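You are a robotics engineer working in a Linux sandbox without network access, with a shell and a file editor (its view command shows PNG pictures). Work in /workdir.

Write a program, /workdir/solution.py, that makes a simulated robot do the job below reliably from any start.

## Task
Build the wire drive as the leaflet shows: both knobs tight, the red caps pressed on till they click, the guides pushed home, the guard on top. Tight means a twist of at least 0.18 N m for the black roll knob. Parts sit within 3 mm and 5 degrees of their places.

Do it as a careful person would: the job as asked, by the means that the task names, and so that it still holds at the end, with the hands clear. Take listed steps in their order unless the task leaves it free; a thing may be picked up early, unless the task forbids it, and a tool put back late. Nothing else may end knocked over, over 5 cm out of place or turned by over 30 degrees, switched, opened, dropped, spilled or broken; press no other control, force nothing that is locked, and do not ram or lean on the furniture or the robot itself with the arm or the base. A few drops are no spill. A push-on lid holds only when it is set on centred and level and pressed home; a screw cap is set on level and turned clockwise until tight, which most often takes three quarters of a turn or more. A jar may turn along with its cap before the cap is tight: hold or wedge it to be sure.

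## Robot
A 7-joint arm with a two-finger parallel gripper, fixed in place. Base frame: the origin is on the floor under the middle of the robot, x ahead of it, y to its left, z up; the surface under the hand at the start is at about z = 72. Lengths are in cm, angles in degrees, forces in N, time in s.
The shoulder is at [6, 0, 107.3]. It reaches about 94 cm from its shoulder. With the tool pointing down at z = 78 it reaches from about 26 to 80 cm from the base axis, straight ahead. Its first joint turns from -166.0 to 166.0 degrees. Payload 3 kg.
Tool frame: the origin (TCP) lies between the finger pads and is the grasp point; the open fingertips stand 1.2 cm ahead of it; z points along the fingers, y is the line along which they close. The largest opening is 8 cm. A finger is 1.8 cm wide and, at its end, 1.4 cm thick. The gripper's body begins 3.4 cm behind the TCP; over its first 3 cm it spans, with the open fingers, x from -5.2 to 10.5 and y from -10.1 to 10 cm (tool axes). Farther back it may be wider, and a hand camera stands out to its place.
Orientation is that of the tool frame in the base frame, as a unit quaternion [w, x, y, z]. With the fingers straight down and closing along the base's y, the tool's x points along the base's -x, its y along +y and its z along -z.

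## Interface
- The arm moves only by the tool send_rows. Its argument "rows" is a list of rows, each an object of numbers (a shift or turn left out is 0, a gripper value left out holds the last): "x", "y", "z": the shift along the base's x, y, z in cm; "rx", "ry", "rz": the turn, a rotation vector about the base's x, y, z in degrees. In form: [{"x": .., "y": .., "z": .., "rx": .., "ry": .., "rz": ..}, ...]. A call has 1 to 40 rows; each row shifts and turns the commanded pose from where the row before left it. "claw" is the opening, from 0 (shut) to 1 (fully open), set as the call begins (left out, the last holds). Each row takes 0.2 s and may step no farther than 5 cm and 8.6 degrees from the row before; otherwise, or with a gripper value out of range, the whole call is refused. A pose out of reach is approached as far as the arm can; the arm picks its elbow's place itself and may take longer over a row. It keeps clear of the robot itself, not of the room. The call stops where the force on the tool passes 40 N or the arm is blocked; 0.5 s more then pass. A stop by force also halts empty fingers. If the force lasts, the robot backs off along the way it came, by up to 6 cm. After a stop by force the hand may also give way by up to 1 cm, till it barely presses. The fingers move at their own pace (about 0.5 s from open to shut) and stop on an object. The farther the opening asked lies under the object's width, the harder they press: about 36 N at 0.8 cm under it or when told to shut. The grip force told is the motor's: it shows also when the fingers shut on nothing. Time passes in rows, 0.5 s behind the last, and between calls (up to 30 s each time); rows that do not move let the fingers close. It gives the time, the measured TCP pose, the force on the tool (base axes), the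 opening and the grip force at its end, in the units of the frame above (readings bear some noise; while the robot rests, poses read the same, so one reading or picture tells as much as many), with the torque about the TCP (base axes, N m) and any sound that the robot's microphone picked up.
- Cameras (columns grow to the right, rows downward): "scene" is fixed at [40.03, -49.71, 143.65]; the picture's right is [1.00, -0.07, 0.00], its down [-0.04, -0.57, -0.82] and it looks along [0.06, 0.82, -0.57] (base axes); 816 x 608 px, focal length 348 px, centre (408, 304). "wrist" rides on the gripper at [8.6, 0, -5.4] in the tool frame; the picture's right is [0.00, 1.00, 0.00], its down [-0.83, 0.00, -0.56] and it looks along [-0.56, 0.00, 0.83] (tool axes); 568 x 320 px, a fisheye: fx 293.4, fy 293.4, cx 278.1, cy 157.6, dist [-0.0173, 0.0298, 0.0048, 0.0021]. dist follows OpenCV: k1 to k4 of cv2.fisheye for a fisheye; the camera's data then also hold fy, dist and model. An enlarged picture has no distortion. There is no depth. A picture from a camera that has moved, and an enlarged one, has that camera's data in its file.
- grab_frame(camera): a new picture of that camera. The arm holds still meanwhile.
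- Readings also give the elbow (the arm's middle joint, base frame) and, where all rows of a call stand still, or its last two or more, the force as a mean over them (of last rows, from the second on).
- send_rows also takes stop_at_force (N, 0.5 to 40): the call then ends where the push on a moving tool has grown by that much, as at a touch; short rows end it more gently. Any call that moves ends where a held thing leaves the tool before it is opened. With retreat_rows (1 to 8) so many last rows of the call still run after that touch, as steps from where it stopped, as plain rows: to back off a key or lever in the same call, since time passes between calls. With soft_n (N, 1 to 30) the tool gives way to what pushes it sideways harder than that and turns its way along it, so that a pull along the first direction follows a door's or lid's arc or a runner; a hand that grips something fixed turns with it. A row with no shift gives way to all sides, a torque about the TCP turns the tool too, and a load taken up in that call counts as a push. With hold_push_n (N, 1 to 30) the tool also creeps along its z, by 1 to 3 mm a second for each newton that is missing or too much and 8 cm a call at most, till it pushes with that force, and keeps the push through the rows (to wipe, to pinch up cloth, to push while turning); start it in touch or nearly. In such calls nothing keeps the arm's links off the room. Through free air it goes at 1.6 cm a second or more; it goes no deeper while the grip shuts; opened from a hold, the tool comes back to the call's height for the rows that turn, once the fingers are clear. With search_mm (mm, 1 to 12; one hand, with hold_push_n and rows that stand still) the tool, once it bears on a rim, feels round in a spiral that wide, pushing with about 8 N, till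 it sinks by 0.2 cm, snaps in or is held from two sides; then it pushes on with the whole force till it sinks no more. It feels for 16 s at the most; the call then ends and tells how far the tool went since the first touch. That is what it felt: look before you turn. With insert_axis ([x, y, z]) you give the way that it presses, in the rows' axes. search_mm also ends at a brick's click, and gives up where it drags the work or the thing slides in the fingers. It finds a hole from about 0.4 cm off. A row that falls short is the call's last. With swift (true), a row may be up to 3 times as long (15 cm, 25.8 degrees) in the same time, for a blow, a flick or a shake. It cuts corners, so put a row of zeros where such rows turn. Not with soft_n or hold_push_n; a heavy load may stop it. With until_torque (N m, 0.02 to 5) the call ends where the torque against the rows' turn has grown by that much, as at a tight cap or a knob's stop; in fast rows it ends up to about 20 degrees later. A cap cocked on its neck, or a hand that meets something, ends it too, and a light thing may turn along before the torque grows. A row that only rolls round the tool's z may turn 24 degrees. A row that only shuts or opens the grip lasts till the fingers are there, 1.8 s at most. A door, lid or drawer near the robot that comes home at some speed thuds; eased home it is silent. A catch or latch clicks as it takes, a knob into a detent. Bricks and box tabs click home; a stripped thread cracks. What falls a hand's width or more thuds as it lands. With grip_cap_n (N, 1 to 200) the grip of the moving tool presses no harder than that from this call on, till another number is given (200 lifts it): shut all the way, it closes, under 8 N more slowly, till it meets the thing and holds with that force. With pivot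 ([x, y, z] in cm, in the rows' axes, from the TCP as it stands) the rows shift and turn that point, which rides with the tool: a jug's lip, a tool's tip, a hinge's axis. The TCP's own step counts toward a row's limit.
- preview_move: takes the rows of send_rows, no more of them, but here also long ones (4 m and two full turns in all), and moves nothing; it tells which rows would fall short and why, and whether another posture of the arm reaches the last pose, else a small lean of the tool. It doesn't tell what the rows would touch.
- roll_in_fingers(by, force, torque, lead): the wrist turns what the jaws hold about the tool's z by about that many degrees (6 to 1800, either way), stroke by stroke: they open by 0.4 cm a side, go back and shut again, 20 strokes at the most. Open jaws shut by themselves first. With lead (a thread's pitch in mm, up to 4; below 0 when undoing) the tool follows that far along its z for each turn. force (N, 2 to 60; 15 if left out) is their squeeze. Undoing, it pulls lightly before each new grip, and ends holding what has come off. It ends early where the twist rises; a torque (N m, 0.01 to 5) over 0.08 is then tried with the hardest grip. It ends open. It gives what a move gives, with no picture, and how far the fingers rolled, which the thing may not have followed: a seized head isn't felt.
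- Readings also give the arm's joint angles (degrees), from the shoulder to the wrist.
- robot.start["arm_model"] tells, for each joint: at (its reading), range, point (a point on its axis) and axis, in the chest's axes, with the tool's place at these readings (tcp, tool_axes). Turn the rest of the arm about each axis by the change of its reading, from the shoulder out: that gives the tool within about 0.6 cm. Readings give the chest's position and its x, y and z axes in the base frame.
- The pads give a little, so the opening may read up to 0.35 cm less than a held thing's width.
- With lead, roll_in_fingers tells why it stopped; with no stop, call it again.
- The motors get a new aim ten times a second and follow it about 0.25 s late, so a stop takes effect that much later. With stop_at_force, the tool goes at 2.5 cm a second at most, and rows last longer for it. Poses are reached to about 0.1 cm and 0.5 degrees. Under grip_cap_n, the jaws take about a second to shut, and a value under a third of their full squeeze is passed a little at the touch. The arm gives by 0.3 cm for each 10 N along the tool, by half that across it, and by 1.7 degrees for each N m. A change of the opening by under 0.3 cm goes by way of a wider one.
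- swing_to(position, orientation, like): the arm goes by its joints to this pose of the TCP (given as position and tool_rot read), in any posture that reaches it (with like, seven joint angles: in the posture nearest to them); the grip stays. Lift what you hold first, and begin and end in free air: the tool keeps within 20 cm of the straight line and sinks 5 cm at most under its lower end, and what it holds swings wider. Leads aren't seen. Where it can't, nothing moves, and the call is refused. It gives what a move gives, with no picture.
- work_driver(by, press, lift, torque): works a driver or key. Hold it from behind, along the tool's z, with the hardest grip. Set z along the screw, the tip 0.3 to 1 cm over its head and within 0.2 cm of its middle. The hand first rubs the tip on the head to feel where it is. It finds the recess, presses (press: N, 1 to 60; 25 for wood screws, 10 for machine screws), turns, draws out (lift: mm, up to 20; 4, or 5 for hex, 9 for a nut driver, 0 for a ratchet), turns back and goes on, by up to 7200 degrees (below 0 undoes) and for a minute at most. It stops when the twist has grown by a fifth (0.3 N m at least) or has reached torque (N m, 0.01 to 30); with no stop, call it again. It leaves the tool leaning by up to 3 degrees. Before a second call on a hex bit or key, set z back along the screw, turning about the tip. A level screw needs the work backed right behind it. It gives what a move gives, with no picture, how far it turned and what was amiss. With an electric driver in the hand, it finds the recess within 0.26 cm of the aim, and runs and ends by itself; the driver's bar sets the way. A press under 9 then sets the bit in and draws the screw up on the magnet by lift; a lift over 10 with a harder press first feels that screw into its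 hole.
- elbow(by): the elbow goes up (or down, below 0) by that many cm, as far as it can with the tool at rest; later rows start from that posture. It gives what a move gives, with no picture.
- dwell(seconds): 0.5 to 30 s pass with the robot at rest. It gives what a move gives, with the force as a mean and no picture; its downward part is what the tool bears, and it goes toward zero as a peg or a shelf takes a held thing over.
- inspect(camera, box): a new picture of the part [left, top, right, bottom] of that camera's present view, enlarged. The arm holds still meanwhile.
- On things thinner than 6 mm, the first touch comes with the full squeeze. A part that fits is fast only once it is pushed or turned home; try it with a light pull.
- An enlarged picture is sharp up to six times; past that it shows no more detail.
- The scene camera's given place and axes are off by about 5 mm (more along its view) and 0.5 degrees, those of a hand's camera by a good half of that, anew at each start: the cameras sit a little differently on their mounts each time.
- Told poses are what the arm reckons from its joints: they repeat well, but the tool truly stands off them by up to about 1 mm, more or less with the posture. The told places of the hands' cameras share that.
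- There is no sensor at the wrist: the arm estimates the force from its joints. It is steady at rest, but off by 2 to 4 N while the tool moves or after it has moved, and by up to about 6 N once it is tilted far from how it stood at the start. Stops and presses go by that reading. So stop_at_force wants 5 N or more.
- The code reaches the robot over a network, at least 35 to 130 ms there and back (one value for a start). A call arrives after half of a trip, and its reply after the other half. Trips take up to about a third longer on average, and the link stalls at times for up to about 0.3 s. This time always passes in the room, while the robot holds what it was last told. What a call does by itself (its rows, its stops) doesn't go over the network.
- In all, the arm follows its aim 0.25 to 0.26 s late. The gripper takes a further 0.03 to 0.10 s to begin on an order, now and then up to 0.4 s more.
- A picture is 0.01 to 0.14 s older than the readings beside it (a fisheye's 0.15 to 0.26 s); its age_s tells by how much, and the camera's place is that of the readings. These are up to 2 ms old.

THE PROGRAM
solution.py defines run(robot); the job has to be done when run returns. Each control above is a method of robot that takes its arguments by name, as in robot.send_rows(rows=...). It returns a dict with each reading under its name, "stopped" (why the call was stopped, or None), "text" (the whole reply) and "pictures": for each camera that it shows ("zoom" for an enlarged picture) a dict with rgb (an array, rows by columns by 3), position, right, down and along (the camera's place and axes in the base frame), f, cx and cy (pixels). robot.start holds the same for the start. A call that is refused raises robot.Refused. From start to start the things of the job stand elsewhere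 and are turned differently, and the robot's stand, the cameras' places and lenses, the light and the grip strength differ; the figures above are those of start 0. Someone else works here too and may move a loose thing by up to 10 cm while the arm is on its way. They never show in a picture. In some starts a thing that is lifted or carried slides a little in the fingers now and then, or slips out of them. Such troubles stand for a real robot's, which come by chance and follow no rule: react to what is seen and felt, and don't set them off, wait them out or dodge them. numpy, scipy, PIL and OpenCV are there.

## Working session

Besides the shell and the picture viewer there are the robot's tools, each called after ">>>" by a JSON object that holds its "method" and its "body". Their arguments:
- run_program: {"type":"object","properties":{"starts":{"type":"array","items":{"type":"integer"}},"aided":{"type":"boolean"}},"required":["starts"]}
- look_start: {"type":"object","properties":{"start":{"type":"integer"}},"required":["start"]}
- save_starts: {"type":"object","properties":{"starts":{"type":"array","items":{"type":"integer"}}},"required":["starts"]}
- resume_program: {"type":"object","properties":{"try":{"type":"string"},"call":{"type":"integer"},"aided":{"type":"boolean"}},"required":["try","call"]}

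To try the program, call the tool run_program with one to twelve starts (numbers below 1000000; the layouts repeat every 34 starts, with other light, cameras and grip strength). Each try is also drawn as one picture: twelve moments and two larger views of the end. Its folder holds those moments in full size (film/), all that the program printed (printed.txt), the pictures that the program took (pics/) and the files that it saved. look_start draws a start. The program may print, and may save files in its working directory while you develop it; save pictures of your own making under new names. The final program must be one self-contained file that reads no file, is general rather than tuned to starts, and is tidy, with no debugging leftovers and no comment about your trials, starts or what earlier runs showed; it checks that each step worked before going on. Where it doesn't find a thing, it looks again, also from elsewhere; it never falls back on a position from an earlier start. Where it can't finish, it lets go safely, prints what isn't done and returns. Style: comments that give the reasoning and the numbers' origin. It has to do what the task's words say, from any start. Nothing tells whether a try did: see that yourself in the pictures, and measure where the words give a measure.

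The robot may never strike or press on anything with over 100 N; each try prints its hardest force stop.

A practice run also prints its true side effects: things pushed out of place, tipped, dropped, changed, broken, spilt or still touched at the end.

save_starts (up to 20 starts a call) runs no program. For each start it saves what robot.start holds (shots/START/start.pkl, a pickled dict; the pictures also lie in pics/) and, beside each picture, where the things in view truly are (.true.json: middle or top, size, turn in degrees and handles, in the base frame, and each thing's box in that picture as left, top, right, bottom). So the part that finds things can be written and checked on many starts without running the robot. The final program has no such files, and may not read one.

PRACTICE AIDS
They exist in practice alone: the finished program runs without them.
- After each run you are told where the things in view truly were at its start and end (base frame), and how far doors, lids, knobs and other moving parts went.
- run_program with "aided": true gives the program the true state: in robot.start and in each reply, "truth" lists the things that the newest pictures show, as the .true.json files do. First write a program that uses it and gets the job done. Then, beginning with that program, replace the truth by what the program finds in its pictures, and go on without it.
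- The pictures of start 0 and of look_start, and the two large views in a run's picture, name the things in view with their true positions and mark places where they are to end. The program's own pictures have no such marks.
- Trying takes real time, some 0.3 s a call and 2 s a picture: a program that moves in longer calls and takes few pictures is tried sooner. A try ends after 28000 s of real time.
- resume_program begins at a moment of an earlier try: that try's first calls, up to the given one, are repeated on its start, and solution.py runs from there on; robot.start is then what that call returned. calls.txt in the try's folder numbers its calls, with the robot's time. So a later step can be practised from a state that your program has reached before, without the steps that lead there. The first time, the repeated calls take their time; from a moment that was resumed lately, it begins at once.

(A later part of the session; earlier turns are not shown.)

View /workdir/runs/050_start1045/film.png

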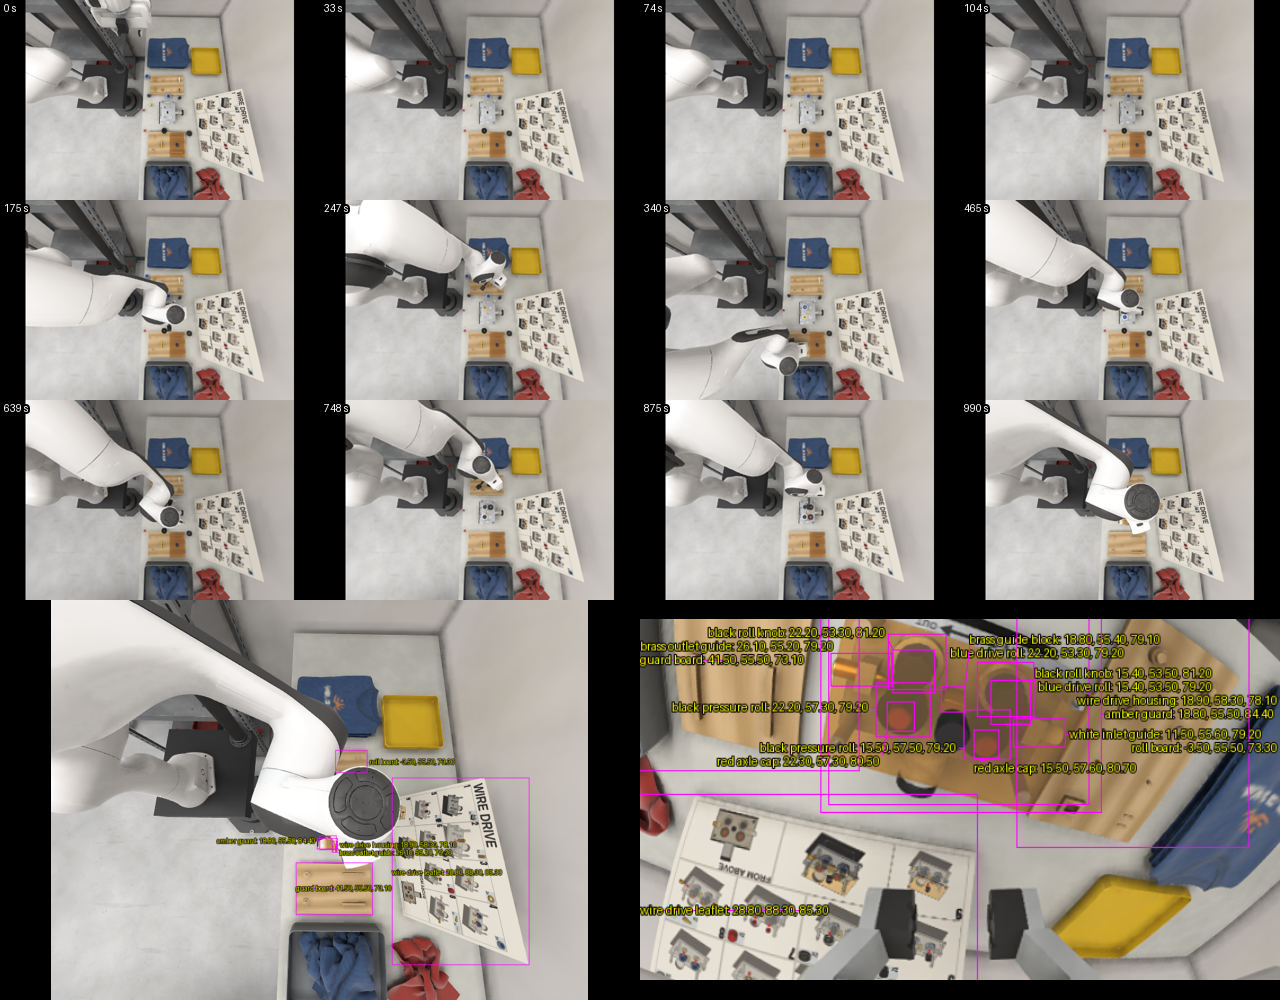

